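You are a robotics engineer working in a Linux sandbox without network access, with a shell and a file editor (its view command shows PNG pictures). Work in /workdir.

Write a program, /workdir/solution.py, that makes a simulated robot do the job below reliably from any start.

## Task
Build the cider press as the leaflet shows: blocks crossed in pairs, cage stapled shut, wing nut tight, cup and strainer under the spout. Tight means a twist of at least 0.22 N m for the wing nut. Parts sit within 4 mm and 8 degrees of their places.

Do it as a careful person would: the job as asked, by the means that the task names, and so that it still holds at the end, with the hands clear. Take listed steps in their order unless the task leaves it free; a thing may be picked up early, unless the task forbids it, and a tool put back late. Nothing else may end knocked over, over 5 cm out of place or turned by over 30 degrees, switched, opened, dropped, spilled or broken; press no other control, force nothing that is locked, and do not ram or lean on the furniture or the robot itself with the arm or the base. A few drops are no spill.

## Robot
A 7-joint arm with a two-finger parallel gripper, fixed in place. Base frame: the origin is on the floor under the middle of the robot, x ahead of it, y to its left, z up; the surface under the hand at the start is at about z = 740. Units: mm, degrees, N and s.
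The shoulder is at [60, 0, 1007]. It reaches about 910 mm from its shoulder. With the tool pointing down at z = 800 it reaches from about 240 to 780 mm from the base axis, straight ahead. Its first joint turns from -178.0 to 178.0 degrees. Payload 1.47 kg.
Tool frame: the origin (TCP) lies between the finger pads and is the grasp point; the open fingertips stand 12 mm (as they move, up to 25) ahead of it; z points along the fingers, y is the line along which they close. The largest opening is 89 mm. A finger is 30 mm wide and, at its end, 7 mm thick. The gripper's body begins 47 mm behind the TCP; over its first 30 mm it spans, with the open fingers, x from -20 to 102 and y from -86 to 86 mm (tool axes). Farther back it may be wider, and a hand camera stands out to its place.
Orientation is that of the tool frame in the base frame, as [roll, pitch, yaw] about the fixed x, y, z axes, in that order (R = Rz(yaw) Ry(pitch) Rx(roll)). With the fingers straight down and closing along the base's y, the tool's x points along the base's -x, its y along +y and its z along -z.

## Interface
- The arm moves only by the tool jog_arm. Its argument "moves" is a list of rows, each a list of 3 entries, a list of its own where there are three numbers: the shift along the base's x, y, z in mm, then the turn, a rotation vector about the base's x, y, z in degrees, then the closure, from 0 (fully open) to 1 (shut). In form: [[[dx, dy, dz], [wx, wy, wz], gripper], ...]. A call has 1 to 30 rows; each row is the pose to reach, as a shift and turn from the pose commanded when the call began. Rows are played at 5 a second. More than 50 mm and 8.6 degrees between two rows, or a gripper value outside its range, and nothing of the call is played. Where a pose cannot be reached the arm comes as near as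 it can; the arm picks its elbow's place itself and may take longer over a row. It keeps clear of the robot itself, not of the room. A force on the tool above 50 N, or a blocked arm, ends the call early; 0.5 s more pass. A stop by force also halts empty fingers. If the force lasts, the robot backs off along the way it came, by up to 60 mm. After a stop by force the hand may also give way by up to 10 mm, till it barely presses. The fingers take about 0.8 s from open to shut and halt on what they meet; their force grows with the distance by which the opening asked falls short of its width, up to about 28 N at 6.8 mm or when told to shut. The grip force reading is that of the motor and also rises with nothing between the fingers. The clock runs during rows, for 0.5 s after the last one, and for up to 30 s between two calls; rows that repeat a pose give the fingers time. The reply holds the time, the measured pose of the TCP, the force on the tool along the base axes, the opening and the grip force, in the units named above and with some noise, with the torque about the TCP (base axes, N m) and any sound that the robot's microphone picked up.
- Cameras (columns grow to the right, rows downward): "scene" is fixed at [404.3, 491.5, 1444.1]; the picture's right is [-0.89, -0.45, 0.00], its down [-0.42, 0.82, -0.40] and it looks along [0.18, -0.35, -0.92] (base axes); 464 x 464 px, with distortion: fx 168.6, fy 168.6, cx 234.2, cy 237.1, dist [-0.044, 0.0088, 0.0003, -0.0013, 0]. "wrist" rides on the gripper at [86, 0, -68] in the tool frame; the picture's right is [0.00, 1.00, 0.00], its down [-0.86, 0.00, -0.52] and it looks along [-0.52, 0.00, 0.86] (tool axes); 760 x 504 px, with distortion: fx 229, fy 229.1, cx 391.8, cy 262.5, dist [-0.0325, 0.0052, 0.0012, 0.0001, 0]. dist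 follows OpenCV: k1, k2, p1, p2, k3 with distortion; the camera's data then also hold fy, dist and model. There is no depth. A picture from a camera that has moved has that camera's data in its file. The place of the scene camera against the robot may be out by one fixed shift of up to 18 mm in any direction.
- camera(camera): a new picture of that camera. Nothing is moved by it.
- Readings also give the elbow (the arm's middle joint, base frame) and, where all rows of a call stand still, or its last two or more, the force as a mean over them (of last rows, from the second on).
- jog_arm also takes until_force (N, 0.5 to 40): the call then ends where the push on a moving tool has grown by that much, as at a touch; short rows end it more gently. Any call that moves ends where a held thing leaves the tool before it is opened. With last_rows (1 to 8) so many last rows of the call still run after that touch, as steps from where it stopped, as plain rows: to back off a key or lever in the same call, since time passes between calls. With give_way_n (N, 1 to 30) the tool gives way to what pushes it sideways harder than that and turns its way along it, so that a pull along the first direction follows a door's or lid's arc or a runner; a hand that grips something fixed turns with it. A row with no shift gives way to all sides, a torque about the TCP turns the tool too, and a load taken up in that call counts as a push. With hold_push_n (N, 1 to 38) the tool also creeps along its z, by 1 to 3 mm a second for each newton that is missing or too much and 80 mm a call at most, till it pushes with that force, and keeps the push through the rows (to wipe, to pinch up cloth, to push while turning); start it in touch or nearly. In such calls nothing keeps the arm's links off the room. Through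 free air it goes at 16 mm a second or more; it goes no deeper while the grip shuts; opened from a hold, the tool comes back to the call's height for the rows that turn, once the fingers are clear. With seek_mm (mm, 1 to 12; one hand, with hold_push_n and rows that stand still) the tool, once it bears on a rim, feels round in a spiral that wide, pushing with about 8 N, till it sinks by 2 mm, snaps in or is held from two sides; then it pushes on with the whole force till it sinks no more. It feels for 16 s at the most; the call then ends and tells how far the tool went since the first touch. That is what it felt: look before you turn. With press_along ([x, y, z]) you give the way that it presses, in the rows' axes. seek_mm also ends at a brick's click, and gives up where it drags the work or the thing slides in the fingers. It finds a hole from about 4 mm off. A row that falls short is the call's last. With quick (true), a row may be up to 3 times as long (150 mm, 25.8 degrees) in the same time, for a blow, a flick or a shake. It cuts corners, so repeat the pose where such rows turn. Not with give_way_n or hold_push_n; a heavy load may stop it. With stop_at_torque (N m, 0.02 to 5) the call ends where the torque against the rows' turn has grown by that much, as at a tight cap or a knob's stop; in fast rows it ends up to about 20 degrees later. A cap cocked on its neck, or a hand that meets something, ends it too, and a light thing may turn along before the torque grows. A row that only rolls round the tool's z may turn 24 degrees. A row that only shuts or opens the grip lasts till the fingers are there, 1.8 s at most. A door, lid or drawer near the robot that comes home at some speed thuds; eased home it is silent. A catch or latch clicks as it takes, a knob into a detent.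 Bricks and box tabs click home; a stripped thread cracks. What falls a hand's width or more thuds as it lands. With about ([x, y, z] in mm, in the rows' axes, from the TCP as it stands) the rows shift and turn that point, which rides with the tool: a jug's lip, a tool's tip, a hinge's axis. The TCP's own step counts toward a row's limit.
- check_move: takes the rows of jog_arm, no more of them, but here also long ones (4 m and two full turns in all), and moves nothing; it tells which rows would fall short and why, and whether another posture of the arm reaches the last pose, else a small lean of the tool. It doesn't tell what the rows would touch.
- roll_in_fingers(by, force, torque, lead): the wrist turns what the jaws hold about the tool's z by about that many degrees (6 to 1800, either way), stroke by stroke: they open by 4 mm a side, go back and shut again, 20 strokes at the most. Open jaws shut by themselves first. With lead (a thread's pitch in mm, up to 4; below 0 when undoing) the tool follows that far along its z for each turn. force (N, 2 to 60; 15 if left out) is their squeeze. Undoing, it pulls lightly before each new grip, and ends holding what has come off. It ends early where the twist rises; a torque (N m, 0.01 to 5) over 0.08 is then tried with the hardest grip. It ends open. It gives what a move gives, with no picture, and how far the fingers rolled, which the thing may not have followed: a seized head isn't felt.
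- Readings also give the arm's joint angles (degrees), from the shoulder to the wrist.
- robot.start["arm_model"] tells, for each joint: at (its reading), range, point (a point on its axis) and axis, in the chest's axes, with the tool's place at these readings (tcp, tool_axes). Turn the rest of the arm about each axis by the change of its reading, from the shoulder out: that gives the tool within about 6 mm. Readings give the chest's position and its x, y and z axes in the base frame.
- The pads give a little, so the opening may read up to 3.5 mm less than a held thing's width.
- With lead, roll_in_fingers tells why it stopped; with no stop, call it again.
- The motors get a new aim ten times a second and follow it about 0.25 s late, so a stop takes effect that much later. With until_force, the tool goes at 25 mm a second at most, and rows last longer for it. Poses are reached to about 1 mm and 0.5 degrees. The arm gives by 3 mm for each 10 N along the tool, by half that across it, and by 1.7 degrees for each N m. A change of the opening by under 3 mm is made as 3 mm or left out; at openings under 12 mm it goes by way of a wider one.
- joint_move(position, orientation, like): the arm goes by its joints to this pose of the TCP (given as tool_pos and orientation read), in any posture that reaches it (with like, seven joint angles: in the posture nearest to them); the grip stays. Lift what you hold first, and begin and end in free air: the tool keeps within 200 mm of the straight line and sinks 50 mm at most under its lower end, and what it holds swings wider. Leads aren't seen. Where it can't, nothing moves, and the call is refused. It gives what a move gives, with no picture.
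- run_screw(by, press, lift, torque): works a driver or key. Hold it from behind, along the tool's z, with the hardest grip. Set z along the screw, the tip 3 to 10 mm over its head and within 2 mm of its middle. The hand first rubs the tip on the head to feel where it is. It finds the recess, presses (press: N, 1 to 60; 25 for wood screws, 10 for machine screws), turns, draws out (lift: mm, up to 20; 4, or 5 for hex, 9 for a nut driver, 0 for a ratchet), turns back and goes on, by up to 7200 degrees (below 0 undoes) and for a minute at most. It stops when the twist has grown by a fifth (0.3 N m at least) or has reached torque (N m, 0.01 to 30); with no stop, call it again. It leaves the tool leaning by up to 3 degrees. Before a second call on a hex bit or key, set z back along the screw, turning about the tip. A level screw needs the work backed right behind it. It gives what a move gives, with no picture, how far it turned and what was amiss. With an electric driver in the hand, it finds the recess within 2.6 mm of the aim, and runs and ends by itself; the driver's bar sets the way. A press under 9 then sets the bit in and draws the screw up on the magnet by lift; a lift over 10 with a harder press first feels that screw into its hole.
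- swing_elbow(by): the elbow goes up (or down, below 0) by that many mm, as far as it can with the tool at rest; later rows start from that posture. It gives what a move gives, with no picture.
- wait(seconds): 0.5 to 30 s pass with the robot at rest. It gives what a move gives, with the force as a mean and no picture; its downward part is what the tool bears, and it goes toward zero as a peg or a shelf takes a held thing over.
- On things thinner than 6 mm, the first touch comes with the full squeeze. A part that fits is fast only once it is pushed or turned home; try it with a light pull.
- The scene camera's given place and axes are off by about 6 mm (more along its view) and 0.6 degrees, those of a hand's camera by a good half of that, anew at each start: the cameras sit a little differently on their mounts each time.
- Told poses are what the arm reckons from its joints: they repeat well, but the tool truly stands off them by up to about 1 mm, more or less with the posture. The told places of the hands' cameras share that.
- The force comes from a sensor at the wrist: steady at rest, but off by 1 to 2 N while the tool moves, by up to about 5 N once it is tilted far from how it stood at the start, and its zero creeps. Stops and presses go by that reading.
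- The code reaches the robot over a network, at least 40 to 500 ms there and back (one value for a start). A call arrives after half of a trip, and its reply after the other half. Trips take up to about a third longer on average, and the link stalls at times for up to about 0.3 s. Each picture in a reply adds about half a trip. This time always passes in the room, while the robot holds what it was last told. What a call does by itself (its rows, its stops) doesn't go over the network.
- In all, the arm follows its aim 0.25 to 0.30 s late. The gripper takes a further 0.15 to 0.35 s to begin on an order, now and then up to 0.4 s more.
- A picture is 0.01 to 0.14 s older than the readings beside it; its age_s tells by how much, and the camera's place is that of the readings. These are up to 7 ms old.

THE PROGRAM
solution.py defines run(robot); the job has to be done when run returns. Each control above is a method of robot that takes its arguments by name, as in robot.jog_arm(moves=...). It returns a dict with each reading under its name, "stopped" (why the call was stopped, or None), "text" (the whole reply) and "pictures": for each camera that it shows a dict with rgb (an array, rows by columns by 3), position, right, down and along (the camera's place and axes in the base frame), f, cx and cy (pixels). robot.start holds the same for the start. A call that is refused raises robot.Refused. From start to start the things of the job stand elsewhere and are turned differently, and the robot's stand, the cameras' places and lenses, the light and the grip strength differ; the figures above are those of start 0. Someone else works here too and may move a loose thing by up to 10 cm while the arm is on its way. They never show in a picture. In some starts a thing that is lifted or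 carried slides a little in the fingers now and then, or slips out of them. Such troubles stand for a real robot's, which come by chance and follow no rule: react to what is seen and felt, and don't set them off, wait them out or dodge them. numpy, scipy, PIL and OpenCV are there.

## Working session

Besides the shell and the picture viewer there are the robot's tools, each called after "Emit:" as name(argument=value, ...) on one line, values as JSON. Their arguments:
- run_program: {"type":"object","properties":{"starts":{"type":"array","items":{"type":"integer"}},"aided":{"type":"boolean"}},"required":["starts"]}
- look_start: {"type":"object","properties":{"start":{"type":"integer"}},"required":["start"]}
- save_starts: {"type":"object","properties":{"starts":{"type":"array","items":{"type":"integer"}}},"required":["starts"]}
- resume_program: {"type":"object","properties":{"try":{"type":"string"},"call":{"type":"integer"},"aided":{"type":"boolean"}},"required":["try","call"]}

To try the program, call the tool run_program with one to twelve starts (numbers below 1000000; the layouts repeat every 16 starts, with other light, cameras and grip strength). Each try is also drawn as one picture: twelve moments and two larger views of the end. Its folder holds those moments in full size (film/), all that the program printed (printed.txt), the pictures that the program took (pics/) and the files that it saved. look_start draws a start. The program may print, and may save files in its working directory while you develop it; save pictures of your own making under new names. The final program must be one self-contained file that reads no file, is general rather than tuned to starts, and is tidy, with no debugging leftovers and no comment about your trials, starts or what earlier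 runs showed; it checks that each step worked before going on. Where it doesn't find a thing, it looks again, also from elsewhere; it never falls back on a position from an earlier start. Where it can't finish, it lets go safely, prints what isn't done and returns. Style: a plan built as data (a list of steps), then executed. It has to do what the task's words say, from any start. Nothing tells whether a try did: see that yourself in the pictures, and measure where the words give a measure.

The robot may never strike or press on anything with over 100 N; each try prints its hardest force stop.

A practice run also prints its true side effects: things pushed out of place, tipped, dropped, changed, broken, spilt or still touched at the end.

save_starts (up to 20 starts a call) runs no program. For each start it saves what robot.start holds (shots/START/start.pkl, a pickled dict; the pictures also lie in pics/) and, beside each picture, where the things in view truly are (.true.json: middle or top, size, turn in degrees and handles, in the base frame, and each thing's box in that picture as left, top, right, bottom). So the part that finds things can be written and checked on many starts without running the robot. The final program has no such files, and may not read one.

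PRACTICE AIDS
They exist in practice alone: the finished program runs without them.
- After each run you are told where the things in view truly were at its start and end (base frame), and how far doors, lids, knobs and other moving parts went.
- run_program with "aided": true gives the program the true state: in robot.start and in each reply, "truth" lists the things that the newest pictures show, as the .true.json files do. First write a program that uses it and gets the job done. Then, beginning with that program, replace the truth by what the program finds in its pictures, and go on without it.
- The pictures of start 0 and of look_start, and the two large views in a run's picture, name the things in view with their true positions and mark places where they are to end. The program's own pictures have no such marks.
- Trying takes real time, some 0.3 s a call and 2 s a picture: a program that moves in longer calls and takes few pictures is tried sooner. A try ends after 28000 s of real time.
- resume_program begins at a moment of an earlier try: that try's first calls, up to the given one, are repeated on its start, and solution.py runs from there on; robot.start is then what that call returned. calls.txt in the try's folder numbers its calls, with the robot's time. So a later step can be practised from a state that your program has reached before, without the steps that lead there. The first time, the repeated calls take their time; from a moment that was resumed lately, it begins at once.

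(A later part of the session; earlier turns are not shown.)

```bash
cd /workdir; cat src/40_arm.py src/50_plan.py src/55_steps.py
```

```text
# ------------------------------------------------------------------- the arm

def pose_of(reading):
    pose = shift(*reading["tool_pos"])
    pose[:3, :3] = Rotation.from_euler("xyz", reading["orientation"], degrees=True).as_matrix()
    return pose


class Joints:
    """The arm's kinematics, for many postures at a time."""

    def __init__(self, start):
        model = start["arm_model"]
        chest = shift(*start["chest position"])
        chest[:3, :3] = Rotation.from_matrix(np.array(start["chest axes"], float).T).as_matrix()
        self.at, self.limits = np.array(model["at"], float), np.array(model["range"], float)
        self.points, self.axes = apply(chest, model["point"]), unit(np.array(model["axis"]) @ chest[:3, :3].T)
        self.tool = shift(*model["tcp"])
        self.tool[:3, :3] = Rotation.from_matrix(np.array(model["tool_axes"], float).T).as_matrix()
        self.tool = chest @ self.tool
        self.shoulder = self.points[0]

    def forward(self, angles):
        """The tool's poses, and a point on and the direction of each joint's axis."""
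        chain = np.tile(np.eye(4), (len(angles), 1, 1))
        points, axes = np.zeros((2, len(angles), 7, 3))
        for joint, (point, axis) in enumerate(zip(self.points, self.axes)):
            points[:, joint] = chain[:, :3, :3] @ point + chain[:, :3, 3]
            axes[:, joint] = chain[:, :3, :3] @ axis
            link = np.tile(np.eye(4), (len(angles), 1, 1))
            link[:, :3, :3] = Rotation.from_rotvec(np.outer(angles[:, joint] - self.at[joint], axis),
                                                   degrees=True).as_matrix()
            link[:, :3, 3] = point - link[:, :3, :3] @ point
            chain = chain @ link
        return chain @ self.tool, points, axes

    def solve(self, poses, near=None):
        """Postures for these poses, with the elbow up or near given ones, and which of them reach."""
        poses = np.asarray(poses)
        out = poses[:, :3, 3] - self.shoulder
        heading = np.degrees(np.arctan2(out[:, 1], out[:, 0]))
        angles = np.tile([0.0, 15, 0, 100, 0, 65, 0], (len(poses), 1))
        angles[:, 0] = heading
        angles[:, 6] = wrap(heading - np.degrees(np.arctan2(-poses[:, 0, 1], poses[:, 1, 1])) - 180)
        if near is not None:
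            angles = np.array(near, float)
        low, high = self.limits[:, 0] + 4, self.limits[:, 1] - 4
        low[3], low[6], high[6] = 34.0, -400.0, 400.0
        freedom = np.array([1, 1, 0.04, 1, 1, 1, 1])
        for _ in range(30):
            tools, points, axes = self.forward(angles)
            spin = Rotation.from_matrix(poses[:, :3, :3] @ tools[:, :3, :3].transpose(0, 2, 1)).as_rotvec()
            miss = np.c_[poses[:, :3, 3] - tools[:, :3, 3], 300 * spin]
            if np.abs(miss).max() < 0.05:
                break
            rates = np.concatenate([np.cross(axes, tools[:, None, :3, 3] - points), 300 * axes], 2) * freedom[:, None]
            pull = np.linalg.solve(rates.transpose(0, 2, 1) @ rates + 30 * np.eye(6), miss[..., None])
            step = np.degrees((rates @ pull)[..., 0]) * freedom
            angles = np.clip(angles + step * np.minimum(1, 25 / (np.abs(step).max(1, keepdims=True) + 1e-9)), low, high)
        if near is None:
            angles[:, 6] = wrap(angles[:, 6])
        return angles, (np.abs(miss).max(1) < 0.6) & (np.abs(angles[:, 6]) < self.limits[6, 1] - 10)

    @staticmethod
    def strain(angles):
        """How awkward postures are: stretched, folded, or with the wrist far round or nearly straight."""
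        def beyond(value, limit, scale):
            return (np.maximum(value - limit, 0) / scale) ** 2
        return (beyond(-angles[:, 3], -50, 10) + beyond(angles[:, 3], 160, 8) + beyond(np.abs(angles[:, 6]), 110, 40)
                + beyond(np.abs(angles[:, 4]), 35, 30) + beyond(np.abs(angles[:, 2]), 3, 10))

    def links(self, angles):
        """Points along forearm and wrist; the links lie within 55 mm of them."""
        _, points, axes = self.forward(angles)
        elbow, wrist, flange = points[:, 3], points[:, 5], points[:, 6]
        behind = wrist - 200 * axes[:, 4]
        spine = [elbow, (elbow + behind) / 2, *(behind + (wrist - behind) * share for share in (0, 0.25, 0.5, 0.75, 1)),
                 flange - 50 * axes[:, 6], flange - 110 * axes[:, 6]]
        return np.stack(spine, 1)


class Arm:
    """Moves the robot and takes the hand camera's pictures."""

    def __init__(self, robot):
        self.robot, self.reading, self.joints = robot, robot.start, Joints(robot.start)
        self.closure, self.aim = 0.0, pose_of(robot.start)
        self.told_mount = inverse(self.aim) @ told_camera(robot.start["pictures"]["wrist"])
        self.mount = self.told_mount

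    @property
    def pose(self):
        return pose_of(self.reading)

    @property
    def gap(self):
        return self.reading["finger_gap"]

    @property
    def angles(self):
        return np.array(self.reading["joint angles"], float)

    def view_of(self, picture):
        tool = told_camera(picture) @ inverse(self.told_mount)
        return View(picture, tool, self.mount, self.gap)

    def look(self):
        return self.view_of(self.robot.camera(camera="wrist")["pictures"]["wrist"])

    def rebase(self):
        """Reckons the next moves from where the tool is, not from where it was sent."""
        self.aim = self.pose

    def follow(self, poses, **guards):
        """Plays poses as rows. Tells whether all of them were played."""
        for first in range(0, len(poses), 30):
            rows = [[*(part.tolist() for part in between(self.aim, pose)), self.closure]
                    for pose in poses[first:first + 30]]
            self.reading = self.robot.jog_arm(moves=rows, **guards)
            self.aim = poses[first:first + 30][-1]
            if self.reading["stopped"] or apart(self.aim, self.pose)[0] > 8:
                self.aim = self.pose
                return False
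        return True

    def line(self, *goals, step=35.0, settle=1, **guards):
        """Goes straight from goal to goal, in rows of that length, and slows down before the last."""
        poses, start = [], self.aim
        for goal in goals:
            poses += steps_to(start, goal, step, 7.0)
            start = goal
        return self.follow(poses + poses[-1:] * settle, **guards)

    def swing(self, pose, angles):
        """Goes to a pose by the joints. Tells whether it got there."""
        orientation = Rotation.from_matrix(pose[:3, :3]).as_euler("xyz", degrees=True)
        try:
            self.reading = self.robot.joint_move(position=pose[:3, 3].tolist(), orientation=orientation.tolist(),
                                                 like=angles.tolist())
        except self.robot.Refused:
            return False
        arrived = not self.reading["stopped"] and apart(pose, self.pose)[0] < 8
        self.aim = pose if arrived else self.pose
        return arrived

    def jaws(self, gap):
        self.closure = float(np.clip((89.6 - gap) / 90.0, 0, 1)) if gap > 0 else 1.0
        self.follow([self.aim] * 3)


# ------------------------------------------------------------ planning moves

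SAFE_HEIGHT = TABLE + SPINDLE_TOP + 65     # what swings across the table keeps above this
STANDOFF = 45.0                            # the last look at a thing or its place is from this far above


@dataclass(eq=False)
class Place:
    """Where a thing is to go.

    supports: the things that fix the place; find: gives its pose from theirs.
    period: the turn about the vertical that leaves the thing as good as before.
    approach: offsets, in the place's axes, by which the thing comes in; drop: how far above it is let go.
    """
    supports: list
    find: object
    period: float
    approach: tuple = ((0, 0, STANDOFF),)
    drop: float = 0.0
    lying: np.ndarray = field(default_factory=shift)
    most_lean: float = 90.0

    def pose(self, angle):
        return self.find() @ turn(z=angle) @ inverse(self.lying)

    def way(self, angle, grip):
        """The tool's poses by which it brings a thing here, last the one in which it lets go."""
        contact = moved(self.pose(angle) @ grip, self.drop * UP)
        return [moved(contact, self.find()[:3, :3] @ offset) for offset in self.approach] + [contact]


@dataclass(eq=False)
class Visit:
    """The tool's way down to a thing or a place, its climb from there to a safe height, and the posture up there."""
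    way: list
    angle: float
    cost: float
    climb: list = None
    posture: np.ndarray = None


@dataclass(eq=False)
class Transfer:
    grip: Grip
    take: Visit
    put: Visit
    place: Place

    @property
    def cost(self):
        return self.grip.cost + self.take.cost + self.put.cost


def angles_of(period):
    return np.arange(0.0, 360.0, period or 30.0)


def ways_to_grip(pose, grip):
    """The tool comes straight down to a grip or, if it leans far, along its fingers."""
    contact = spun(pose @ grip.pose, grip.skew, apply(pose, grip.point))
    ways = [[moved(contact, STANDOFF * UP), contact], [contact @ shift(z=-1.5 * STANDOFF), contact]]
    return ways if contact[2, 2] > -0.85 else ways[:1]


def penalty(room, least, ample):
    return np.inf if room < least else 4 * (max(ample - room, 0) / (ample - least)) ** 2


class Planner:
    """Chooses grips and ways that the arm can follow without touching anything."""

    def __init__(self, joints, scene, fixed_camera):
        self.joints, self.scene, self.fixed_camera = joints, scene, np.array(fixed_camera, float)
        self.pedestal = Shape().drum(80, -300, 90), shift(*joints.shoulder)

    def hand_cost(self, pose, gap, bodies):
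        pads, rest = (apply(pose, points) for points in hand_skin(gap))
        if pads[:, 2].min() < TABLE + 1:
            return np.inf
        return max(penalty(min(clearance(rest, bodies, 12), rest[:, 2].min() - TABLE), 3, 12),
                   penalty(clearance(pads, bodies, 4), 1, 4))

    def arm_cost(self, postures, bodies):
        links = self.joints.links(postures).reshape(-1, 3)
        return (self.joints.strain(postures).max() + penalty(clearance(links, bodies, 90), 60, 90)
                + penalty(np.linalg.norm(links - self.fixed_camera, axis=1).min(), 115, 170))

    def climbs(self, near, hang):
        """Ways from a pose up to a safe height: straight up for a part of it, then drawn in toward the shoulder."""
        out = (near[:3, 3] - 247 * near[:3, 2] - self.joints.shoulder) * (1, 1, 0)
        reach, rise = np.linalg.norm(out), max(SAFE_HEIGHT + hang - near[2, 3], 0) * UP
        for radius in sorted({np.clip(reach, 240, most) for most in (540, 450, 360)}, reverse=True):
            for share in (0.25, 0.0, 0.6) if radius != reach else (0.0,):
                yield [near, moved(near, share * rise), moved(near, rise + unit(out) * (radius - reach))]

    def complete(self, visit, posture, thing, grip, gap):
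        """Gives a visit its start on high and its whole cost; the cost is infinite where it can't be made."""
        bodies = self.scene.bodies(thing) + [self.pedestal]
        load = apply(inverse(grip.pose), thing.kind.shape.corners)
        contact, near, low = visit.way[-1], visit.way[0], 0.0
        visit.cost = np.inf
        for pose in [near, *steps_to(near, visit.way[1], 20, 90), *visit.way[2:]][::-1]:
            low = max(low, self.hand_cost(pose, gap, bodies))
            if low == np.inf:
                return visit
        for climb in self.climbs(near, max(25.0, contact[2, 3] - apply(contact, load)[:, 2].min())):
            poses = [pose for leg in zip(climb, climb[1:]) for pose in steps_to(*leg, 45, 90)]
            postures, reached = self.joints.solve([contact, near, *poses], [posture] * (len(poses) + 2))
            total, high = low + self.arm_cost(postures, bodies) if reached.all() else np.inf, 0.0
            for pose in poses[:-1]:
                if total + high < visit.cost:
                    high = max(high, self.hand_cost(pose, gap, bodies) - low,
                               penalty(clearance(apply(pose, load), bodies, 15), 3, 15))
            if total + high < visit.cost:
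                visit.cost, visit.climb, visit.posture = total + high, climb[1:], postures[-1]
            if visit.cost < low + self.joints.strain(posture[None])[0] + 1:
                break
        return visit

    def offers(self, grips, angles, ways_of):
        """For each grip the visits whose last pose the arm reaches, with their postures, the easiest first."""
        ways = [(grip, angle, way) for grip in grips for angle in angles for way in ways_of(grip, angle)]
        postures, reached = self.joints.solve([way[-1] for _, _, way in ways])
        strains, offers = self.joints.strain(postures), {grip: [] for grip in grips}
        for index in np.argsort(strains, kind="stable"):
            grip, angle, way = ways[index]
            if reached[index]:
                offers[grip].append((Visit(way, angle, strains[index]), postures[index]))
        return offers

    def best_visit(self, offers, thing, grip, gap):
        best = Visit([], 0.0, np.inf)
        for visit, posture in offers:
            if visit.cost + 0.3 < best.cost:
                best = min(best, self.complete(visit, posture, thing, grip, gap), key=lambda visit: visit.cost)
        return best

    def takes(self, thing, pose, grips):
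        """A function that gives a grip's best visit to a thing, and the least that each grip's may cost."""
        offers = self.offers(grips, angles_of(thing.kind.period),
                             lambda grip, angle: ways_to_grip(pose @ turn(z=angle), grip))
        return (lru_cache(None)(lambda grip: self.best_visit(offers[grip], thing, grip, grip.opening)),
                {grip: found[0][0].cost if found else np.inf for grip, found in offers.items()})

    def puts(self, thing, place, grips):
        """The same for visits to a place."""
        offers = self.offers(grips, angles_of(place.period), lambda grip, angle: [place.way(angle, grip.pose)])
        for grip, found in offers.items():
            if found and -found[0][0].way[-1][2, 2] < np.cos(np.radians(place.most_lean)):
                found.clear()
        return (lru_cache(None)(lambda grip: self.best_visit(offers[grip], thing, grip, grip.release)),
                {grip: found[0][0].cost if found else np.inf for grip, found in offers.items()})

    @staticmethod
    def cheapest(takes, puts, place, limit=np.inf):
        """The cheapest transfer by one grip, or None if there is none under the limit."""
        (take, take_least), (put, put_least), best = takes, puts, None
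        least = {grip: grip.cost + take_least[grip] + put_least[grip] for grip in take_least if grip in put_least}
        for grip in sorted(least, key=least.get):
            if least[grip] >= limit:
                break
            if grip.cost + take_least[grip] + put(grip).cost < limit:
                transfer = Transfer(grip, take(grip), put(grip), place)
                if transfer.cost < limit:
                    best, limit = transfer, transfer.cost
        return best

    def free_spots(self, thing):
        """The roomiest spots within easy reach, amid the things on the table."""
        bodies, shape = self.scene.bodies(thing), thing.kind.shape
        spots = np.vstack([arc(radius, count=73) for radius in (380, 450, 520, 590)]) + self.joints.shoulder[:2]
        spots = at_height(spots[(spots @ self.scene.outline[:, :2].T + self.scene.outline[:, 2] < -40).all(1)], TABLE)
        room = np.array([clearance(spot + np.outer((5, 50, 100), UP), bodies, 160) for spot in spots])
        merit = room - np.linalg.norm(spots - thing.pose[:3, 3], axis=1) / 10
        chosen = []
        for index in np.argsort(-merit):
            if room[index] > np.linalg.norm(shape.half[:2]) + 15 and all(
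                    np.linalg.norm(spots[index] - spot) > 90 for spot in chosen):
                chosen.append(spots[index])
        return chosen[:4]

    def transfer(self, thing, places):
        """The next transfer that brings a thing toward one of these places: straight there, or to a better spot."""
        kind = thing.kind
        takes = self.takes(thing, thing.pose, kind.grips)
        puts = {place: self.puts(thing, place, [grip for grip in kind.grips if not grip.skew]) for place in places}

        def onward(takes, limit):
            found = (self.cheapest(takes, puts[place], place, limit) for place in places)
            return min(filter(None, found), key=lambda transfer: transfer.cost, default=None)

        best = onward(takes, np.inf)
        limit = best.cost - 7 if best else np.inf
        first_grips = first_few(kind.grips, lambda grip: grip.cost + takes[1][grip], lambda grip: takes[0](grip).cost, limit)
        from_above = [grip for grip in kind.grips if not grip.skew and grip.pose[2, 2] < -0.5]
        last_grips = [grip for put, least in puts.values() for grip in
                      first_few(from_above, lambda grip: grip.cost + least[grip], lambda grip: put(grip).cost, limit)]
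        for spot in self.free_spots(thing) if first_grips and last_grips else []:
            for angle in np.arange(0, kind.period or 1, 30):
                pose = shift(*spot) @ turn(z=angle) @ shift(*-kind.shape.middle[:2])
                second = onward(self.takes(thing, pose, last_grips), limit)
                place = Place([], lambda pose=pose: pose, kind.period)
                first = second and self.cheapest(takes, self.puts(thing, place, first_grips), place, limit - second.cost)
                if first:
                    best, limit = first, first.cost + second.cost
        return best


def first_few(grips, least, cost, limit, count=5):
    """The first few grips, by their least cost, whose whole cost is under a limit."""
    grips = [grip for grip in sorted(grips, key=least) if least(grip) < limit]
    return list(islice((grip for grip in grips if grip.cost + cost(grip) < min(limit, least(grip) + 6)), count))


# ------------------------------------------------------------------ the plan

@dataclass(eq=False)
class Step:
    """One part and its place in the press's frame. Offsets of the approach are in the part's own axes."""
    name: str
    kind: Kind
    pose: np.ndarray
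    period: float
    approach: tuple = ((0, 0, STANDOFF),)


def over_spindle(height):
    return ((0, 0, SPINDLE_TOP + 12 - height),)


PLAN = [
    Step("drain disc", DISC, shift(z=FLOOR), 0, over_spindle(FLOOR)),
    *(Step(f"half-moon board {number}", MOON, turn(z=angle) @ shift(0.5, 0, FLOOR + 10), 360, ((4, 0, 35), (4, 0, 3)))
      for number, angle in ((1, 180), (2, 0))),
    *(Step(f"block {2 * layer + number}", BLOCK, turn(z=90 * layer) @ shift(0, y, FLOOR + 36 + 20 * layer), 180, ((0, 0, 28),))
      for layer in range(3) for number, y in ((1, 28), (2, -28))),
    *(Step(f"cage half {number}", CAGE, turn(z=angle) @ shift(z=FLOOR), 360, ((5, 0, 110), (5, 0, 3), (0, 0, 3)))
      for number, angle in ((1, 180), (2, 0))),
    *(Step(f"staple {number}", STAPLE, shift(0, y, FLOOR + LUG_TOP), 180, ((0, 0, LEG + 12),))
      for number, y in ((1, LUG_Y), (2, -LUG_Y))),
    Step("pressure plate", PLATE, shift(z=FLOOR + 96), 0, over_spindle(FLOOR + 96)),
    Step("washer", WASHER, shift(z=FLOOR + 114), 0, over_spindle(FLOOR + 114)),
    Step("wing nut", NUT, shift(z=FLOOR + 119), 0, over_spindle(FLOOR + 119)),
    Step("cup", CUP, shift(CUP_X, 0, BOARD), 360, ((32, 0, 40), (32, 0, 12), (2, 0, 12), (2, 0, 2))),
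    Step("strainer", STRAINER, shift(CUP_X, 0, BOARD + 47), 0, ((32, 0, 30), (32, 0, 12), (0, 0, 12))),
]
```

```bash
cd /workdir; cat src/60_build.py dev/log.py dev/build.sh dev/util.py; cat runs/009_start0/log.txt | cut -c1-200 | head -150
```

```text
# ------------------------------------------------------------- doing the job

class Setback(Exception):
    """A try went wrong in a way that another try may mend."""


def upright(pose):
    """A pose at the same place and with the same heading, but level."""
    return shift(*pose[:3, 3]) @ turn(z=yaw_of(pose))


class Builder:
    def __init__(self, robot):
        self.arm, self.scene = Arm(robot), Scene()
        self.planner = Planner(self.arm.joints, self.scene, robot.start["pictures"]["scene"]["position"])
        self.first_picture = robot.start["pictures"]["wrist"]
        self.trail = []     # the poses by which the tool gets back to a safe height
        self.press = None

    # getting about

    def over(self, heading, radius, lean):
        """A pose at a safe height, by its heading and distance from the shoulder, with the camera outward."""
        return (shift(*self.arm.joints.shoulder[:2]) @ turn(z=heading) @ shift(radius, 0, SAFE_HEIGHT + 35)
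                @ tool_down(0, lean))

    def heading_of(self, point):
        x, y = (point - self.arm.joints.shoulder)[:2]
        return np.degrees(np.arctan2(y, x)), np.hypot(x, y)

    def travel(self, pose, posture=None):
        """Swings from one pose at a safe height to another, if need be by way of one nearer to the shoulder."""
        if posture is None:
            posture = self.arm.joints.solve([pose])[0][0]
        if self.arm.swing(pose, posture):
            return
        for end in (self.arm.pose, pose):
            halt = moved(self.over(self.heading_of(end[:3, 3])[0], 330, 0), 60 * UP)
            self.arm.swing(halt, self.arm.joints.solve([halt])[0][0])
        if not self.arm.swing(pose, posture):
            raise Setback("the arm finds no way there")

    def descend(self, visit):
        self.travel(visit.climb[-1], visit.posture)
        self.trail = visit.climb[::-1]
        if not self.arm.line(visit.climb[0], visit.way[0], settle=2):
            raise Setback("the arm was held up on its way down")
        self.trail.append(visit.way[0])

    def withdraw(self):
        """Goes back up the way that the tool came."""
        trail, self.trail = self.trail[::-1], []
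        trail = [pose for pose in trail[:-1] if pose[2, 3] > self.arm.pose[2, 3] + 1] + trail[-1:]
        if trail and not self.arm.line(*trail, settle=0):
            self.arm.line(trail[-1], settle=0)

    # looking

    def look_from(self, poses):
        views = []
        for pose in poses:
            with suppress(Setback):
                self.travel(pose)
                views.append(self.arm.look())
        return views

    def find_press(self):
        """Finds the press, and with its help where the camera truly sits on the hand."""
        views = [self.arm.view_of(self.first_picture)]
        for heading in (0, 45, -45, 90, -90, None):
            self.scene.search(views[-1:], shift(400, 0, TABLE), (400, 650), [PRESS])
            if self.scene.things or heading is None:
                break
            views += self.look_from([self.over(heading, 400, -12)])
        if not self.scene.things:
            raise Setback("the press is nowhere to be seen")
        self.press = press = self.scene.things[0]
        tray, heading = apply(press.pose, FLOOR * UP), self.heading_of(press.pose[:3, 3])[0]
        views = self.look_from(shift(*tray) @ tool_down(heading + yaw, lean) @ shift(10, 0, -250) for yaw, lean in (
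            (0, -22), (100, 20), (100, -22), (0, 15), (-100, -22), (-100, 20)))
        pose, mount, support = calibrate(PRESS.shape, shift(*press.pose[:2, 3], TABLE) @ turn(z=yaw_of(press.pose)), views)
        if support < 0.5:
            self.scene.things.clear()
            raise Setback("the press isn't seen clearly")
        press.pose, press.built, self.arm.mount = pose, True, mount

    def survey(self, aside=0):
        """Looks over the whole table for the things whose places aren't known."""
        ahead = yaw_of(self.press.pose) + 90 + aside
        views = self.look_from([self.over(ahead + side, 500, -28) for side in (-60, -30, 0, 30, 60)]
                               + [self.over(ahead + side, 300, -8) for side in (55, 0, -55)])
        self.scene.search(views, shift(*self.press.pose[:2, 3], TABLE) @ turn(z=yaw_of(self.press.pose)), (900, 470))

    def prepare(self):
        self.find_press()
        self.survey()
        if any(len(self.scene.of(kind)) < kind.count for kind in KINDS):
            self.survey(-15)
        for leaflet in self.scene.of(LEAFLET):
            leaflet.built = True
        self.scene.draw_outline()

    def find_again(self, thing):
        """Makes sure where a thing and its neighbours are now; looks from elsewhere if it has gone."""
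        for aside, nearer in ((0, 70), (18, 0), (-18, 140)):
            heading, radius = self.heading_of(thing.middle)
            pose = self.over(heading + aside, np.clip(radius - nearer, 230, 540), np.interp(radius, (200, 850), (-6, -26)))
            for view in self.look_from([pose]):
                self.scene.update(view, thing.middle)
                if thing.sure and self.scene.best_views(thing.kind, thing.pose, [view], thing):
                    return
        if not thing.sure:
            self.survey()
        if not thing.sure:
            raise Setback(f"the {thing.kind.name} isn't to be found")

    def refit(self, thing, view, leeway, hidden_by=()):
        """Fits a thing to a close view. Tells whether the view bears it out."""
        pose, support = fit(thing.kind.shape, thing.pose, [view], np.array(leeway, float),
                            self.scene.bodies(thing) + list(hidden_by))
        if support > 0.45:
            thing.pose = pose
        return support > 0.45

    def refit_supports(self, place, view):
        for support in place.supports:
            leeway = (1, 1, 0.5, 0.05, 0.05, 0.2) if support is self.press else (3, 3, 0.7, 0.3, 0.3, 3)
            if not self.refit(support, view, leeway) and not support.built:
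                support.sure = False
                raise Setback(f"the {support.kind.name} has gone")

    def fit_held(self, thing, grip, view):
        """Where a thing sits in the hand."""
        held, support = fit(thing.kind.shape, inverse(grip.pose), [view], np.array([3, 0.7, 3, 1.5, 4, 1.5]),
                            self.scene.bodies(thing), in_hand=True)
        return held

    # carrying

    def holds(self, grip):
        return grip.width - 5 < self.arm.gap < grip.width + 4

    def take(self, thing, transfer):
        grip, visit, expected = transfer.grip, transfer.take, thing.pose
        self.arm.jaws(grip.opening)
        self.descend(visit)
        tilt = 0.3 if thing.pose[2, 3] < TABLE + 12 else 3
        if not self.refit(thing, self.arm.look(), (4, 4, 1, tilt, tilt, 4)):
            thing.sure = False
            raise Setback(f"the {thing.kind.name} isn't where it was seen")
        self.arm.rebase()
        if not self.arm.line(thing.pose @ inverse(expected) @ visit.way[1], step=5, until_force=8):
            raise Setback("the fingers met something")
        self.arm.jaws(0)
        if not self.holds(grip):
            self.arm.jaws(grip.opening)
            raise Setback(f"the grip on the {thing.kind.name} failed")
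        self.arm.line(visit.way[0], step=12, settle=0)
        self.withdraw()

    def put(self, thing, transfer):
        grip, visit, place = transfer.grip, transfer.put, transfer.place
        self.descend(visit)
        if not self.holds(grip):
            thing.sure = False
            raise Setback(f"the {thing.kind.name} slipped out of the fingers")
        view = self.arm.look()
        held = self.fit_held(thing, grip, view)
        thing.pose = view.tool @ held
        self.refit_supports(place, view)
        way = place.way(visit.angle, inverse(held))
        self.arm.rebase()
        self.arm.line(way[0], step=5)
        self.arm.line(*way[1:], step=5, until_force=8)
        thing.pose = moved(self.arm.pose @ held, -place.drop * UP)
        self.arm.jaws(grip.release)
        contact = self.arm.aim
        closing = contact[:3, 1]
        offsets = [pose[:3, 3] - way[-1][:3, 3] for pose in way[-2::-1]]
        self.arm.line(*(moved(contact, offset - closing * (offset @ closing)) for offset in offsets), step=15, settle=2)
        view = self.arm.look()
        seen = self.refit(thing, view, (3, 3, 3, 4, 4, 4))
        self.refit_supports(place, view)
        self.withdraw()
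        return seen

    def bring(self, thing, places):
        """Brings a thing to one of these places, by way of a better spot if need be."""
        for _ in range(3):
            transfer = self.planner.transfer(thing, places)
            if not transfer:
                raise Setback(f"there is no safe grip on the {thing.kind.name}")
            self.take(thing, transfer)
            self.put(thing, transfer)
            if transfer.place in places:
                return transfer
        raise Setback(f"the {thing.kind.name} can't be brought to its place")

    # the steps

    def place_of(self, step):
        if step.kind is STAPLE:
            halves = self.scene.of(CAGE)

            def between_lugs():
                nominal = self.press.pose @ step.pose
                lugs = apply(halves[0].pose, LUGS).tolist() + apply(halves[1].pose, LUGS).tolist()
                a, b = np.array(sorted(lugs, key=lambda lug: np.linalg.norm(lug - nominal[:3, 3]))[:2])
                x, y, _ = (b - a) @ nominal[:3, :3]
                return shift(*(a + b) / 2) @ turn(z=yaw_of(nominal) + np.degrees(np.arctan(y / x)))
            return Place(halves, between_lugs, step.period, step.approach, lying=LYING)
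        if step.kind is STRAINER:
            cup = self.scene.of(CUP)[0]
            return Place([cup], lambda: shift(*cup.pose[:3, 3] + 47 * UP) @ turn(z=yaw_of(self.press.pose)), 0, step.approach)
        return Place([self.press], lambda: self.press.pose @ step.pose, step.period, step.approach,
                     most_lean=1 if step.kind is NUT else 90)

    def choose(self, kind):
        loose = [thing for thing in self.scene.of(kind) if not thing.built]
        if not loose:
            self.survey(15)
            loose = [thing for thing in self.scene.of(kind) if not thing.built]
        if not loose:
            raise Setback(f"no {kind.name} is to be found")
        return min(loose, key=lambda thing: (thing.setbacks, abs(self.heading_of(thing.middle)[1] - 480)))

    def do(self, step):
        thing = self.choose(step.kind)
        self.find_again(thing)
        if step.kind is STAPLE:
            rest = self.scene.of(REST)[0]
            self.bring(thing, [Place([rest], lambda x=x: upright(rest.pose) @ shift(x, 0, REST_TOP) @ turn(z=90), 180,
                                     ((0, 0, LEG - 2),), 14, LYING, 58) for x in (24, -24)])
        self.bring(thing, [self.place_of(step)])
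        thing.built = True


def run(robot):
    builder = Builder(robot)
    builder.prepare()
    for step in PLAN:
        builder.do(step)


# ---- development logging (not part of the final program)
import time, pickle, traceback
np.set_printoptions(precision=1, suppress=True, linewidth=200)
_log = open('log.txt', 'w'); _n = [0]; _T0 = time.time(); _B = [None]
def L(*a): print('[%d]' % _n[0], *a, file=_log, flush=True)
class _Robot:
    def __init__(s, r): s.r, s.start, s.Refused = r, r.start, r.Refused
    def __getattr__(s, name):
        def call(**k):
            try: out = getattr(s.r, name)(**k)
            except s.r.Refused as e:
                _n[0] += 1; L('REFUSED', name, e); raise
            _n[0] += 1
            if name != 'camera':
                extra = {a: b for a, b in k.items() if a not in ('moves', 'position', 'orientation', 'like')}
                snd = [l for l in out['text'].split('\n') if 'sound' in l or 'heard' in l]
                if out['stopped'] or extra or snd or name not in ('jog_arm', 'joint_move') or VERBOSE:
                    L('  ', name, extra or '', np.array(out['tool_pos']), 'F', np.array(out['wrist_force']), 'gap', out['finger_gap'], out['stopped'] or '', *snd)
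            return out
        return call
VERBOSE = False
_names = {id(k.shape): k.name for k in KINDS}
def _draw(view, shape, pose, others, tag):
    p, _ = visible_edges(shape, pose, view, others)
    u = view.project(apply(pose, p)); im = cv2.resize(view.rgb[..., ::-1], None, fx=2, fy=2, interpolation=cv2.INTER_CUBIC)
    for a in (u + 0.5) * 2 - 0.5: cv2.circle(im, (int(round(a[0])), int(round(a[1]))), 1, (0, 255, 0), -1)
    cv2.imwrite('f%03d_%s.jpg' % (_n[0], tag.replace(' ', '_')), im)
_fit = fit
def fit(shape, guess, views, leeway, others=(), **k):
    pose, sup = _fit(shape, guess, views, leeway, others, **k)
    if 'reaches' not in k or k.get('in_hand'):
        d, r = between(guess, pose); h = k.get('in_hand')
        L('   fit', 'HELD' if h else '', _names.get(id(shape)), d, r, 'sup %.2f' % sup)
        if shape is not PRESS.shape or sup < 0.6: _draw(views[0], shape, views[0].tool @ pose if h else pose, others, ('held_' if h else '') + str(_names.get(id(shape))))
    return pose, sup
def _wrap(cls, name, before=None, after=None):
    f = getattr(cls, name)
    def g(self, *a, **k):
        if before: before(self, *a, **k)
        try: out = f(self, *a, **k)
        except Setback as e:
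            if not getattr(e, 'told', 0): L('SETBACK in', name, e); e.told = 1
            raise
        if after: after(self, out, *a, **k)
        return out
    setattr(cls, name, g)
def _lean(p): return round(-np.degrees(np.arcsin(p[2, 0])))
def _state(b):
    return dict(things=[(t.kind.name, t.pose, t.sure, t.built) for t in b.scene.things], mount=b.arm.mount, told=b.arm.told_mount, outline=b.scene.outline)
def _before_do(b, step):
    L('STEP', step.name, 't=%.0f real=%.0f' % (b.arm.reading['t'], time.time() - _T0)); pickle.dump(_state(b), open('state%03d.pkl' % _n[0], 'wb'))
def _after_put(b, out, thing, tr, *a):
    d, r = between(tr.place.pose(tr.put.angle), thing.pose); L('  placed off', d, r)
_wrap(Builder, 'do', _before_do)
_wrap(Builder, 'take', lambda b, th, tr: L(' take', th.kind.name, th.pose[:3, 3], round(yaw_of(th.pose)), 'lean', _lean(tr.take.way[-1]), '->', _lean(tr.put.way[-1]), 'skew', tr.grip.skew, 'cost %.1f' % tr.cost, '' if tr.place.supports else 'RELAY'),
      lambda b, o, th, tr: L('  gap', b.arm.gap, 'of', tr.grip.width))
_wrap(Builder, 'put', None, _after_put)
_wrap(Builder, 'prepare', None, lambda b, o: L('press', b.press.pose[:3, 3], '%.2f' % yaw_of(b.press.pose), 'mount', *between(np.eye(4), inverse(b.arm.told_mount) @ b.arm.mount), 'missing', [k.name for k in KINDS if len(b.scene.of(k)) < k.count]))
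_run = run
def run(robot):
    try: _run(_Robot(robot))
    except Exception: L(traceback.format_exc()); print('crashed')
    L('END real=%.0f' % (time.time() - _T0))
#!/bin/bash
# usage: dev/build.sh [extra files appended]
cd /workdir; cat src/[0-9]*.py "$@" > solution.py; python3 -m py_compile solution.py && wc -l solution.py
import sys, pickle, json, glob, time, os
import numpy as np, cv2
def load_src(upto=None):
    g = {}
    src = ''.join(open(f).read() for f in sorted(glob.glob('/workdir/src/[0-9]*.py')))
    open('/tmp/sol_mod.py', 'w').write(src)
    sys.path.insert(0, '/tmp')
    import importlib
    return importlib.import_module('sol_mod')
def sheet(ims, cols, out='/workdir/view/a.png'):
    h = max(i.shape[0] for i in ims); w = max(i.shape[1] for i in ims)
    ims = [cv2.copyMakeBorder(np.ascontiguousarray(i), 0, h-i.shape[0], 0, w-i.shape[1], 0) for i in ims]
    while len(ims) % cols: ims.append(np.zeros_like(ims[0]))
    cv2.imwrite(out, np.vstack([np.hstack(ims[i:i+cols]) for i in range(0, len(ims), cols)]))
class FakeRobot:
    def __init__(s, start): s.start = start
def truth(s):
    out = {}
    for f in glob.glob('/workdir/shots/%d/pics/000_*.true.json' % s):
        for t in json.load(open(f))['things']: out[(t['name'], tuple(t['centre']))] = t
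    return list(out.values())
def draw(S, view, things, scale=1, col=(0,255,0), others=()):
    im=cv2.resize(view.rgb[...,::-1],None,fx=scale,fy=scale,interpolation=cv2.INTER_CUBIC)
    for shape,pose in things:
        p,_=S.visible_edges(shape,pose,view,others)
        for u in (view.project(S.apply(pose,p))+0.5)*scale-0.5: cv2.circle(im,tuple(int(round(a)) for a in u),0 if scale<3 else 1,col,-1)
    return im
def survey_views(S, s):
    d=pickle.load(open(f'/workdir/runs/008_start{s}/survey.pkl','rb'))
    arm=S.Arm(FakeRobot(d['start'])); views=[arm.view_of(p) for p in d['pics']]
    f=f'/tmp/cal_{s}.pkl'
    if not os.path.exists(f):
        K=S.KINDS['press']
        ch=S.Chart(S.shift(450,0,740),(300,450),views[:1],[])
        pose=next(ch.matches(K.shape,360,np.eye(4)))[0]
        pose,m,sup=S.calibrate(K.shape,pose,views[6:]); pickle.dump((pose,m),open(f,'wb'))
    pose,m=pickle.load(open(f,'rb'))
    for v in views: v.mount=m
    arm.mount=m
    return arm,views,pose
[28] press [458.9  90.  739.6] -90.24 mount [ 0.6  0.9 -9.2] [-0.1 -0.2 -0.2] missing []
[28] STEP drain disc t=41 real=123
[30]  take drain disc [371.  309.  740.1] -90 lean 41 -> 41 skew 0 cost 1.9 
[34]    fit  drain disc [ 0.  -0.2 -0.3] [-0.2  0.1 -0. ] sup 0.80
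[35]    jog_arm {'until_force': 8} [376.3 311.5 780.3] F [0.8 0.3 0.8] gap 48.8 
[38]   gap 26.0 of 27.6
[41]    fit HELD drain disc [ 2.   0.1 -0.7] [-0.   0.1  0. ] sup 0.89
[41]    fit  press [-0.5 -0.2  0.1] [-0.  0.  0.] sup 0.88
[43]    jog_arm {'until_force': 8} [460.8  86.5 894.7] F [ 3.   0.4 -0.4] gap 26.0 
[44]    jog_arm {'until_force': 8} [461.   86.4 884.8] F [ 1.6 -0.3  0.4] gap 26.0 
[47]    fit  drain disc [-1.5  0.1  0.4] [ 0.1  0.3 -0. ] sup 0.92
[47]    fit  press [ 0.2 -0.   0.1] [-0.  0. -0.] sup 0.88
[48]   placed off [-1.3  0.4  0.6] [ 0.1  0.3 -0.1]
[48] STEP half-moon board 1 t=114 real=239
[50]  take half-moon board [323.1 507.5 740.2] -71 lean 12 -> 12 skew 0 cost 3.2 
[54]    fit  half-moon board [ 0.2  0.1 -0.2] [ 0.1 -0.   0.2] sup 0.92
[55]    jog_arm {'until_force': 8} [308.9 467.7 781.7] F [ 0.7 -0.1  0.3] gap 41.2 
[58]   gap 20.0 of 19.2
[61]    fit HELD half-moon board [-0.8 -0.3  0.2] [-0.1  0.3  0.3] sup 0.73
[61]    fit  press [0.2 0.2 0.3] [-0.  -0.   0.1] sup 0.71
[63]    jog_arm {'until_force': 8} [487.  124.1 895.8] F [0.3 0.2 0.1] gap 20.0 
[66]    fit  half-moon board [-2.   0.1 -0.6] [-0.3 -0.  -0.1] sup 0.83
[66]    fit  press [-0.   0.3 -0.2] [ 0. -0.  0.] sup 0.76
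[67]   placed off [-1.5  0.1  0.4] [-0.2  0.2 -0.2]
[67] STEP half-moon board 2 t=151 real=310
[69]  take half-moon board [606.7 445.4 740.6] -69 lean -12 -> -12 skew 0 cost 2.9 
[73]    fit  half-moon board [-0.3  0.1 -0.5] [ 0.1 -0.  -0.5] sup 0.89
[74]    jog_arm {'until_force': 8} [594.  404.5 782. ] F [ 0.  -0.4  0.1] gap 41.2 
[77]   gap 20.0 of 19.2
[80]    fit HELD half-moon board [2.1 0.1 1.1] [ 0.4 -0.6  0.1] sup 0.88
[80]    fit  press [ 0.2 -0.3 -0. ] [ 0.1  0.  -0.1] sup 0.80
[82]    jog_arm {'until_force': 8} [430.7  55.5 896.6] F [-0.2 -1.8  3.3] gap 20.0 
[85]    fit  half-moon board [-2.7  0.5 -0.3] [ 0.7  0.2 -0.2] sup 0.86
[85]    fit  press [ 0.2 -0.  -0.2] [0. 0. 0.] sup 0.80
[86]   placed off [-1.5 -0.1  1.1] [ 0.7  0.1 -0.5]
[86] STEP block 1 t=184 real=377
[88]  take block [530.5 254.6 739.8] -63 lean 12 -> 12 skew 0 cost 1.8 
[92]    fit  block [ 0.5 -1.1 -0.1] [ 0.  -0.  -0.3] sup 0.95
[93]    jog_arm {'until_force': 8} [516.  282.7 769.4] F [-0.2 -0.2  0.3] gap 43.2 
[96]   gap 22.0 of 21.7
[99]    fit HELD block [ 0.3 -0.1 -0.4] [-0.   0.2  0.1] sup 0.99
[99]    fit  press [-0.6  0.4  0.1] [-0. -0. -0.] sup 0.62
[101]    jog_arm {'until_force': 8} [487.1 122.3 909.7] F [0.5 0.  0.8] gap 22.0 
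[104]    fit  block [-1.3  0.6  0.4] [-0.5  0.1  0. ] sup 0.88
[104]    fit  press [ 0.  -0.   0.1] [-0. -0.  0.] sup 0.62
[105]   placed off [-1.4  0.5  0.7] [-0.5  0.3 -0.4]
[105] STEP block 2 t=217 real=458
[107]  take block [310.9 597.  739.7] 73 lean -12 -> -12 skew 0 cost 1.9 
[111]    fit  block [ 0.2 -0.  -0.3] [ 0.  0. -0.] sup 1.00
[112]    jog_arm {'until_force': 8} [302.2 566.  770.3] F [ 0.6 -0.8  0.1] gap 44.0 
[115]   gap 22.0 of 21.7
[118]    fit HELD block [0.8 0.1 0.5] [ 0.1 -0.2  0.4] sup 0.89
[118]    fit  press [ 0.1 -0.5  0.1] [ 0. -0. -0.] sup 0.73
[120]    jog_arm {'until_force': 8} [431.1 123.5 910.4] F [ 0.1 -0.7  1.9] gap 22.0 
[123]    fit  block [-1.3  0.9 -0.1] [-0.2 -0.5  0.1] sup 0.99
[123]    fit  press [-0.1 -0.  -0.1] [ 0. -0. -0.] sup 0.75
[124]   placed off [-1.   1.   0.5] [-0.3 -0.3 -0.1]
[124] STEP block 3 t=251 real=542
[126]  take block [419.8 597.  739.8] 71 lean -12 -> -12 skew 0 cost 1.8 
[130]    fit  block [-0.3  0.4 -0.3] [-0.  -0.   0.2] sup 1.00
[131]    jog_arm {'until_force': 8} [409.3 566.5 770.4] F [ 0.6 -0.4 -0.1] gap 44.0 
[134]   gap 22.0 of 21.7
[137]    fit HELD block [1.  0.1 0.6] [ 0.1 -0.   0.4] sup 0.91
[137]    fit  press [ 0.1  0.4 -0.2] [-0.  0.  0.] sup 0.77
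[139]    jog_arm {'until_force': 8} [425.2 117.6 930.2] F [ 0.7 -0.1  0.6] gap 22.0 
[142]    fit  block [-2.   0.6 -0.1] [0.5 0.5 0.4] sup 0.95
[142]    fit  press [ 0.  -0.3  0. ] [-0.  0. -0.] sup 0.77
[143]   placed off [-1.8  0.1  0.3] [0.3 0.3 0.1]
[143] STEP block 4 t=283 real=615
[145]  take block [479.8 607.5 739.8] 84 lean -12 -> -12 skew 0 cost 2.3 
[149]    fit  block [-0.7  0.1 -0.3] [-0.  -0.   0.1] sup 1.00
[150]    jog_arm {'until_force': 8} [476.4 574.6 770.6] F [ 0.6 -0.3  0.2] gap 44.0 
[153]   gap 22.0 of 21.7
[156]    fit HELD block [0.7 0.1 0.3] [ 0.1 -1.5  0. ] sup 0.88
[156]    fit  press [ 0.2 -0.   0.2] [0.  0.  0.1] sup 0.78
[158]    jog_arm {'until_force': 8} [425.4  62.3 930.8] F [-0.8 -0.6  3.1] gap 22.0 
[161]    fit  block [-1.8  0.1 -1.3] [ 0.  -0.2 -0.3] sup 0.98
[161]    fit  press [-0.1  0.1  0.2] [ 0.  0. -0.] sup 0.80
[162]   placed off [-0.9  0.2  0.5] [-0.2 -0.3 -0.4]
[162] STEP block 5 t=315 real=688
[164]  take block [608.6 553.  739.6] -90 lean 24 -> 24 skew 0 cost 2.3 
[168]    fit  block [-0.   1.1 -0.5] [-0.  -0.   0.3] sup 0.97
[169]    jog_arm {'until_force': 8} [609.  518.4 771.1] F [ 1.1 -0.5  0.1] gap 44.0 
[172]   gap 22.0 of 21.7
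[175]    fit HELD block [-0.  -0.1 -0. ] [0.1 0.1 0.3] sup 0.99
[175]    fit  press [-0.1 -0.1 -0. ] [-0.  -0.   0.1] sup 0.61
[177]    jog_arm {'until_force': 8} [430.8 124.9 951.2] F [ 0.3 -0.1  0.2] gap 22.0 
[180]    fit  block [-1.6 -1.1  0.4] [-0.1  0.7 -0.2] sup 0.99
[180]    fit  press [-0.   0.   0.1] [-0. -0.  0.] sup 0.61
[181]   placed off [-1.5 -1.   0.3] [-0.   0.7 -0.1]
[181] STEP block 6 t=350 real=767
[183]  take block [555.7 604.7 739.6] 80 lean -24 -> -24 skew 0 cost 2.1 
[187]    fit  block [-0.6  0.4 -0.1] [-0.   0.   0.2] sup 1.00
[188]    jog_arm {'until_force': 8} [549.7 570.5 772.1] F [ 0.8 -0.2 -0.1] gap 44.0 
[191]   gap 22.0 of 21.7
[194]    fit HELD block [0.3 0.1 0.4] [ 0.1 -0.1  0.4] sup 0.97
[194]    fit  press [ 0.4  0.5 -0.1] [ 0. -0.  0.] sup 0.81
[196]    jog_arm {'until_force': 8} [487.2 125.5 951.9] F [0.2 0.2 0.5] gap 22.0 
[199]    fit  block [-0.9  0.8 -0.2] [-0.2  0.   0. ] sup 0.93
[199]    fit  press [-0.1 -0.1 -0.1] [ 0. -0. -0.] sup 0.82
[200]   placed off [-0.9  0.9  0.5] [-0.3  0.1 -0.2]
[200] STEP cage half 1 t=384 real=851
[202]  take cage half [ 491.  -102.3  739.9] -78 lean 12 -> 12 skew 0 cost 4.0 
[206]    fit  cage half [ 0.5 -0.1 -0.3] [-0.  -0.   0.1] sup 0.79
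[207]    jog_arm {'until_force': 8} [ 505.7 -176.1  836.8] F [ 0.4 -0.1 -0.1] gap 34.0 
[210]   gap 10.4 of 11.4
[213]    fit HELD cage half [-1.1  0.2 -0.9] [-0.7 -0.2  0.6] sup 0.72
[213]    fit  press [0.  0.1 0.2] [-0.  -0.1  0.1] sup 0.73
[215]    jog_arm {'until_force': 8} [461.5 163.8 940.8] F [0.4 0.1 0.6] gap 10.4 
[218]    fit  cage half [-1.7 -0.4  0.6] [-0.1 -0.4  0. ] sup 0.75
[218]    fit  press [ 0.  -0.1  0.1] [-0.  -0.1 -0.1] sup 0.78
[219]   placed off [-1.6 -0.4  0.8] [-0.2 -0.   0.1]
[219] STEP cage half 2 t=426 real=947
[221]  take cage half [635.  198.6 739.4] -33 lean 0 -> 0 skew 0 cost 3.2 
[225]    fit  cage half [ 0.1 -0.3  0.1] [-0.  -0.1  0.1] sup 0.81
[226]    jog_arm {'until_force': 8} [698.  158.6 834.4] F [0.4 0.4 0.1] gap 32.8 
[229]   gap 10.4 of 11.4
[232]    fit HELD cage half [ 1.1  1.  -0.1] [-0.1 -0.2  0.2] sup 0.77
[232]    fit  press [ 0.7 -0.2  0. ] [-0.   0.  -0.1] sup 0.90
[234]    jog_arm {'until_force': 8} [458.   15.5 938.5] F [ 0.5 -0.1 -1.1] gap 10.4 
[237]    fit  cage half [-1.4 -0.   0.6] [-0.1 -0.3 -0.1] sup 0.77
[237]    fit  press [-0.2  0.1  0. ] [-0.  0. -0.] sup 0.88
[238]   placed off [-1.  -0.6  0.9] [-0.3 -0.2 -0. ]
[238] STEP staple 1 t=462 real=1063
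[240]  take staple [ 430.2 -399.6  740. ] 127 lean -50 -> 40 skew 0 cost 8.2 
[244]    fit  staple [ 0.4  0.  -0.1] [-0.   0.  -0.3] sup 0.62
[245]    jog_arm {'until_force': 8} [ 436.9 -394.9  769.6] F [0.9 0.7 1. ] gap 56.8 
[248]   gap 36.0 of 35
[251]    fit HELD staple [0.3 0.  0.8] [-0.1  0.6  0.1] sup 0.74
[251]    fit  staple rest [-0.9  0.6 -0. ] [ 0.  -0.1 -0.2] sup 0.93
[253]    jog_arm {'until_force': 8} [ 579.1 -320.1  803.6] F [-0.2 -0.2 -1. ] gap 36.0 
[256]    fit  staple [ 0.8 -0.1 -0.3] [-0.3 -0.2  0.4] sup 0.87
[256]    fit  staple rest [ 0.3 -0.   0. ] [ 0. -0. -0.] sup 0.86
[257]   placed off [ 1.  -0.1 -0.5] [-0.3 -0.3  0.2]
[257]  take staple [ 609.5 -320.5  780.9] 90 lean 0 -> 0 skew 0 cost 0.9 
[261]    fit  staple [-0.6  0.  -0.1] [-0.2  0.3 -0.4] sup 0.72
[262]    jog_arm {'until_force': 8} [ 609.1 -320.6  799.1] F [ 0.1  0.3 -0.1] gap 56.8 
[265]   gap 36.0 of 35
[268]    fit HELD staple [-0.1 -0.  -0.6] [ 0.2  1.8 -0. ] sup 0.48
[268]    fit  cage half [ 0.2  0.3 -0.1] [-0.   0.  -0.2] sup 0.82
[268]    fit  cage half [-0.8  0.8 -0.3] [0.2 0.2 0.2] sup 0.82
[270]    jog_arm {'until_force': 8} [555.5  89.5 957.1] F [0.5 0.3 0.6] gap 36.0 
[273]    fit  staple [-0.7 -0.1 -1. ] [-0.1  2.7  0. ] sup 0.85
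[273]    fit  cage half [-0.1  0.3  0.1] [-0.   0.1 -0.1] sup 0.84
[273]    fit  cage half [-0.5  0.1 -0.1] [0.1 0.1 0.2] sup 0.81
[274]   placed off [ 0.4 -0.6 -0.8] [-0.2  2.6  1.1]
[274] STEP staple 2 t=534 real=1226
[276]  take staple [608.2  20.7 739.8] -91 lean 20 -> 20 skew 0 cost 0.6 RELAY
[280]    fit  staple [ 0.6 -0.7 -0.1] [-0.   0.   0.7] sup 0.79
[281]    jog_arm {'until_force': 8} [611.1  19.9 769.6] F [0.6 0.4 0.1] gap 57.2 
```

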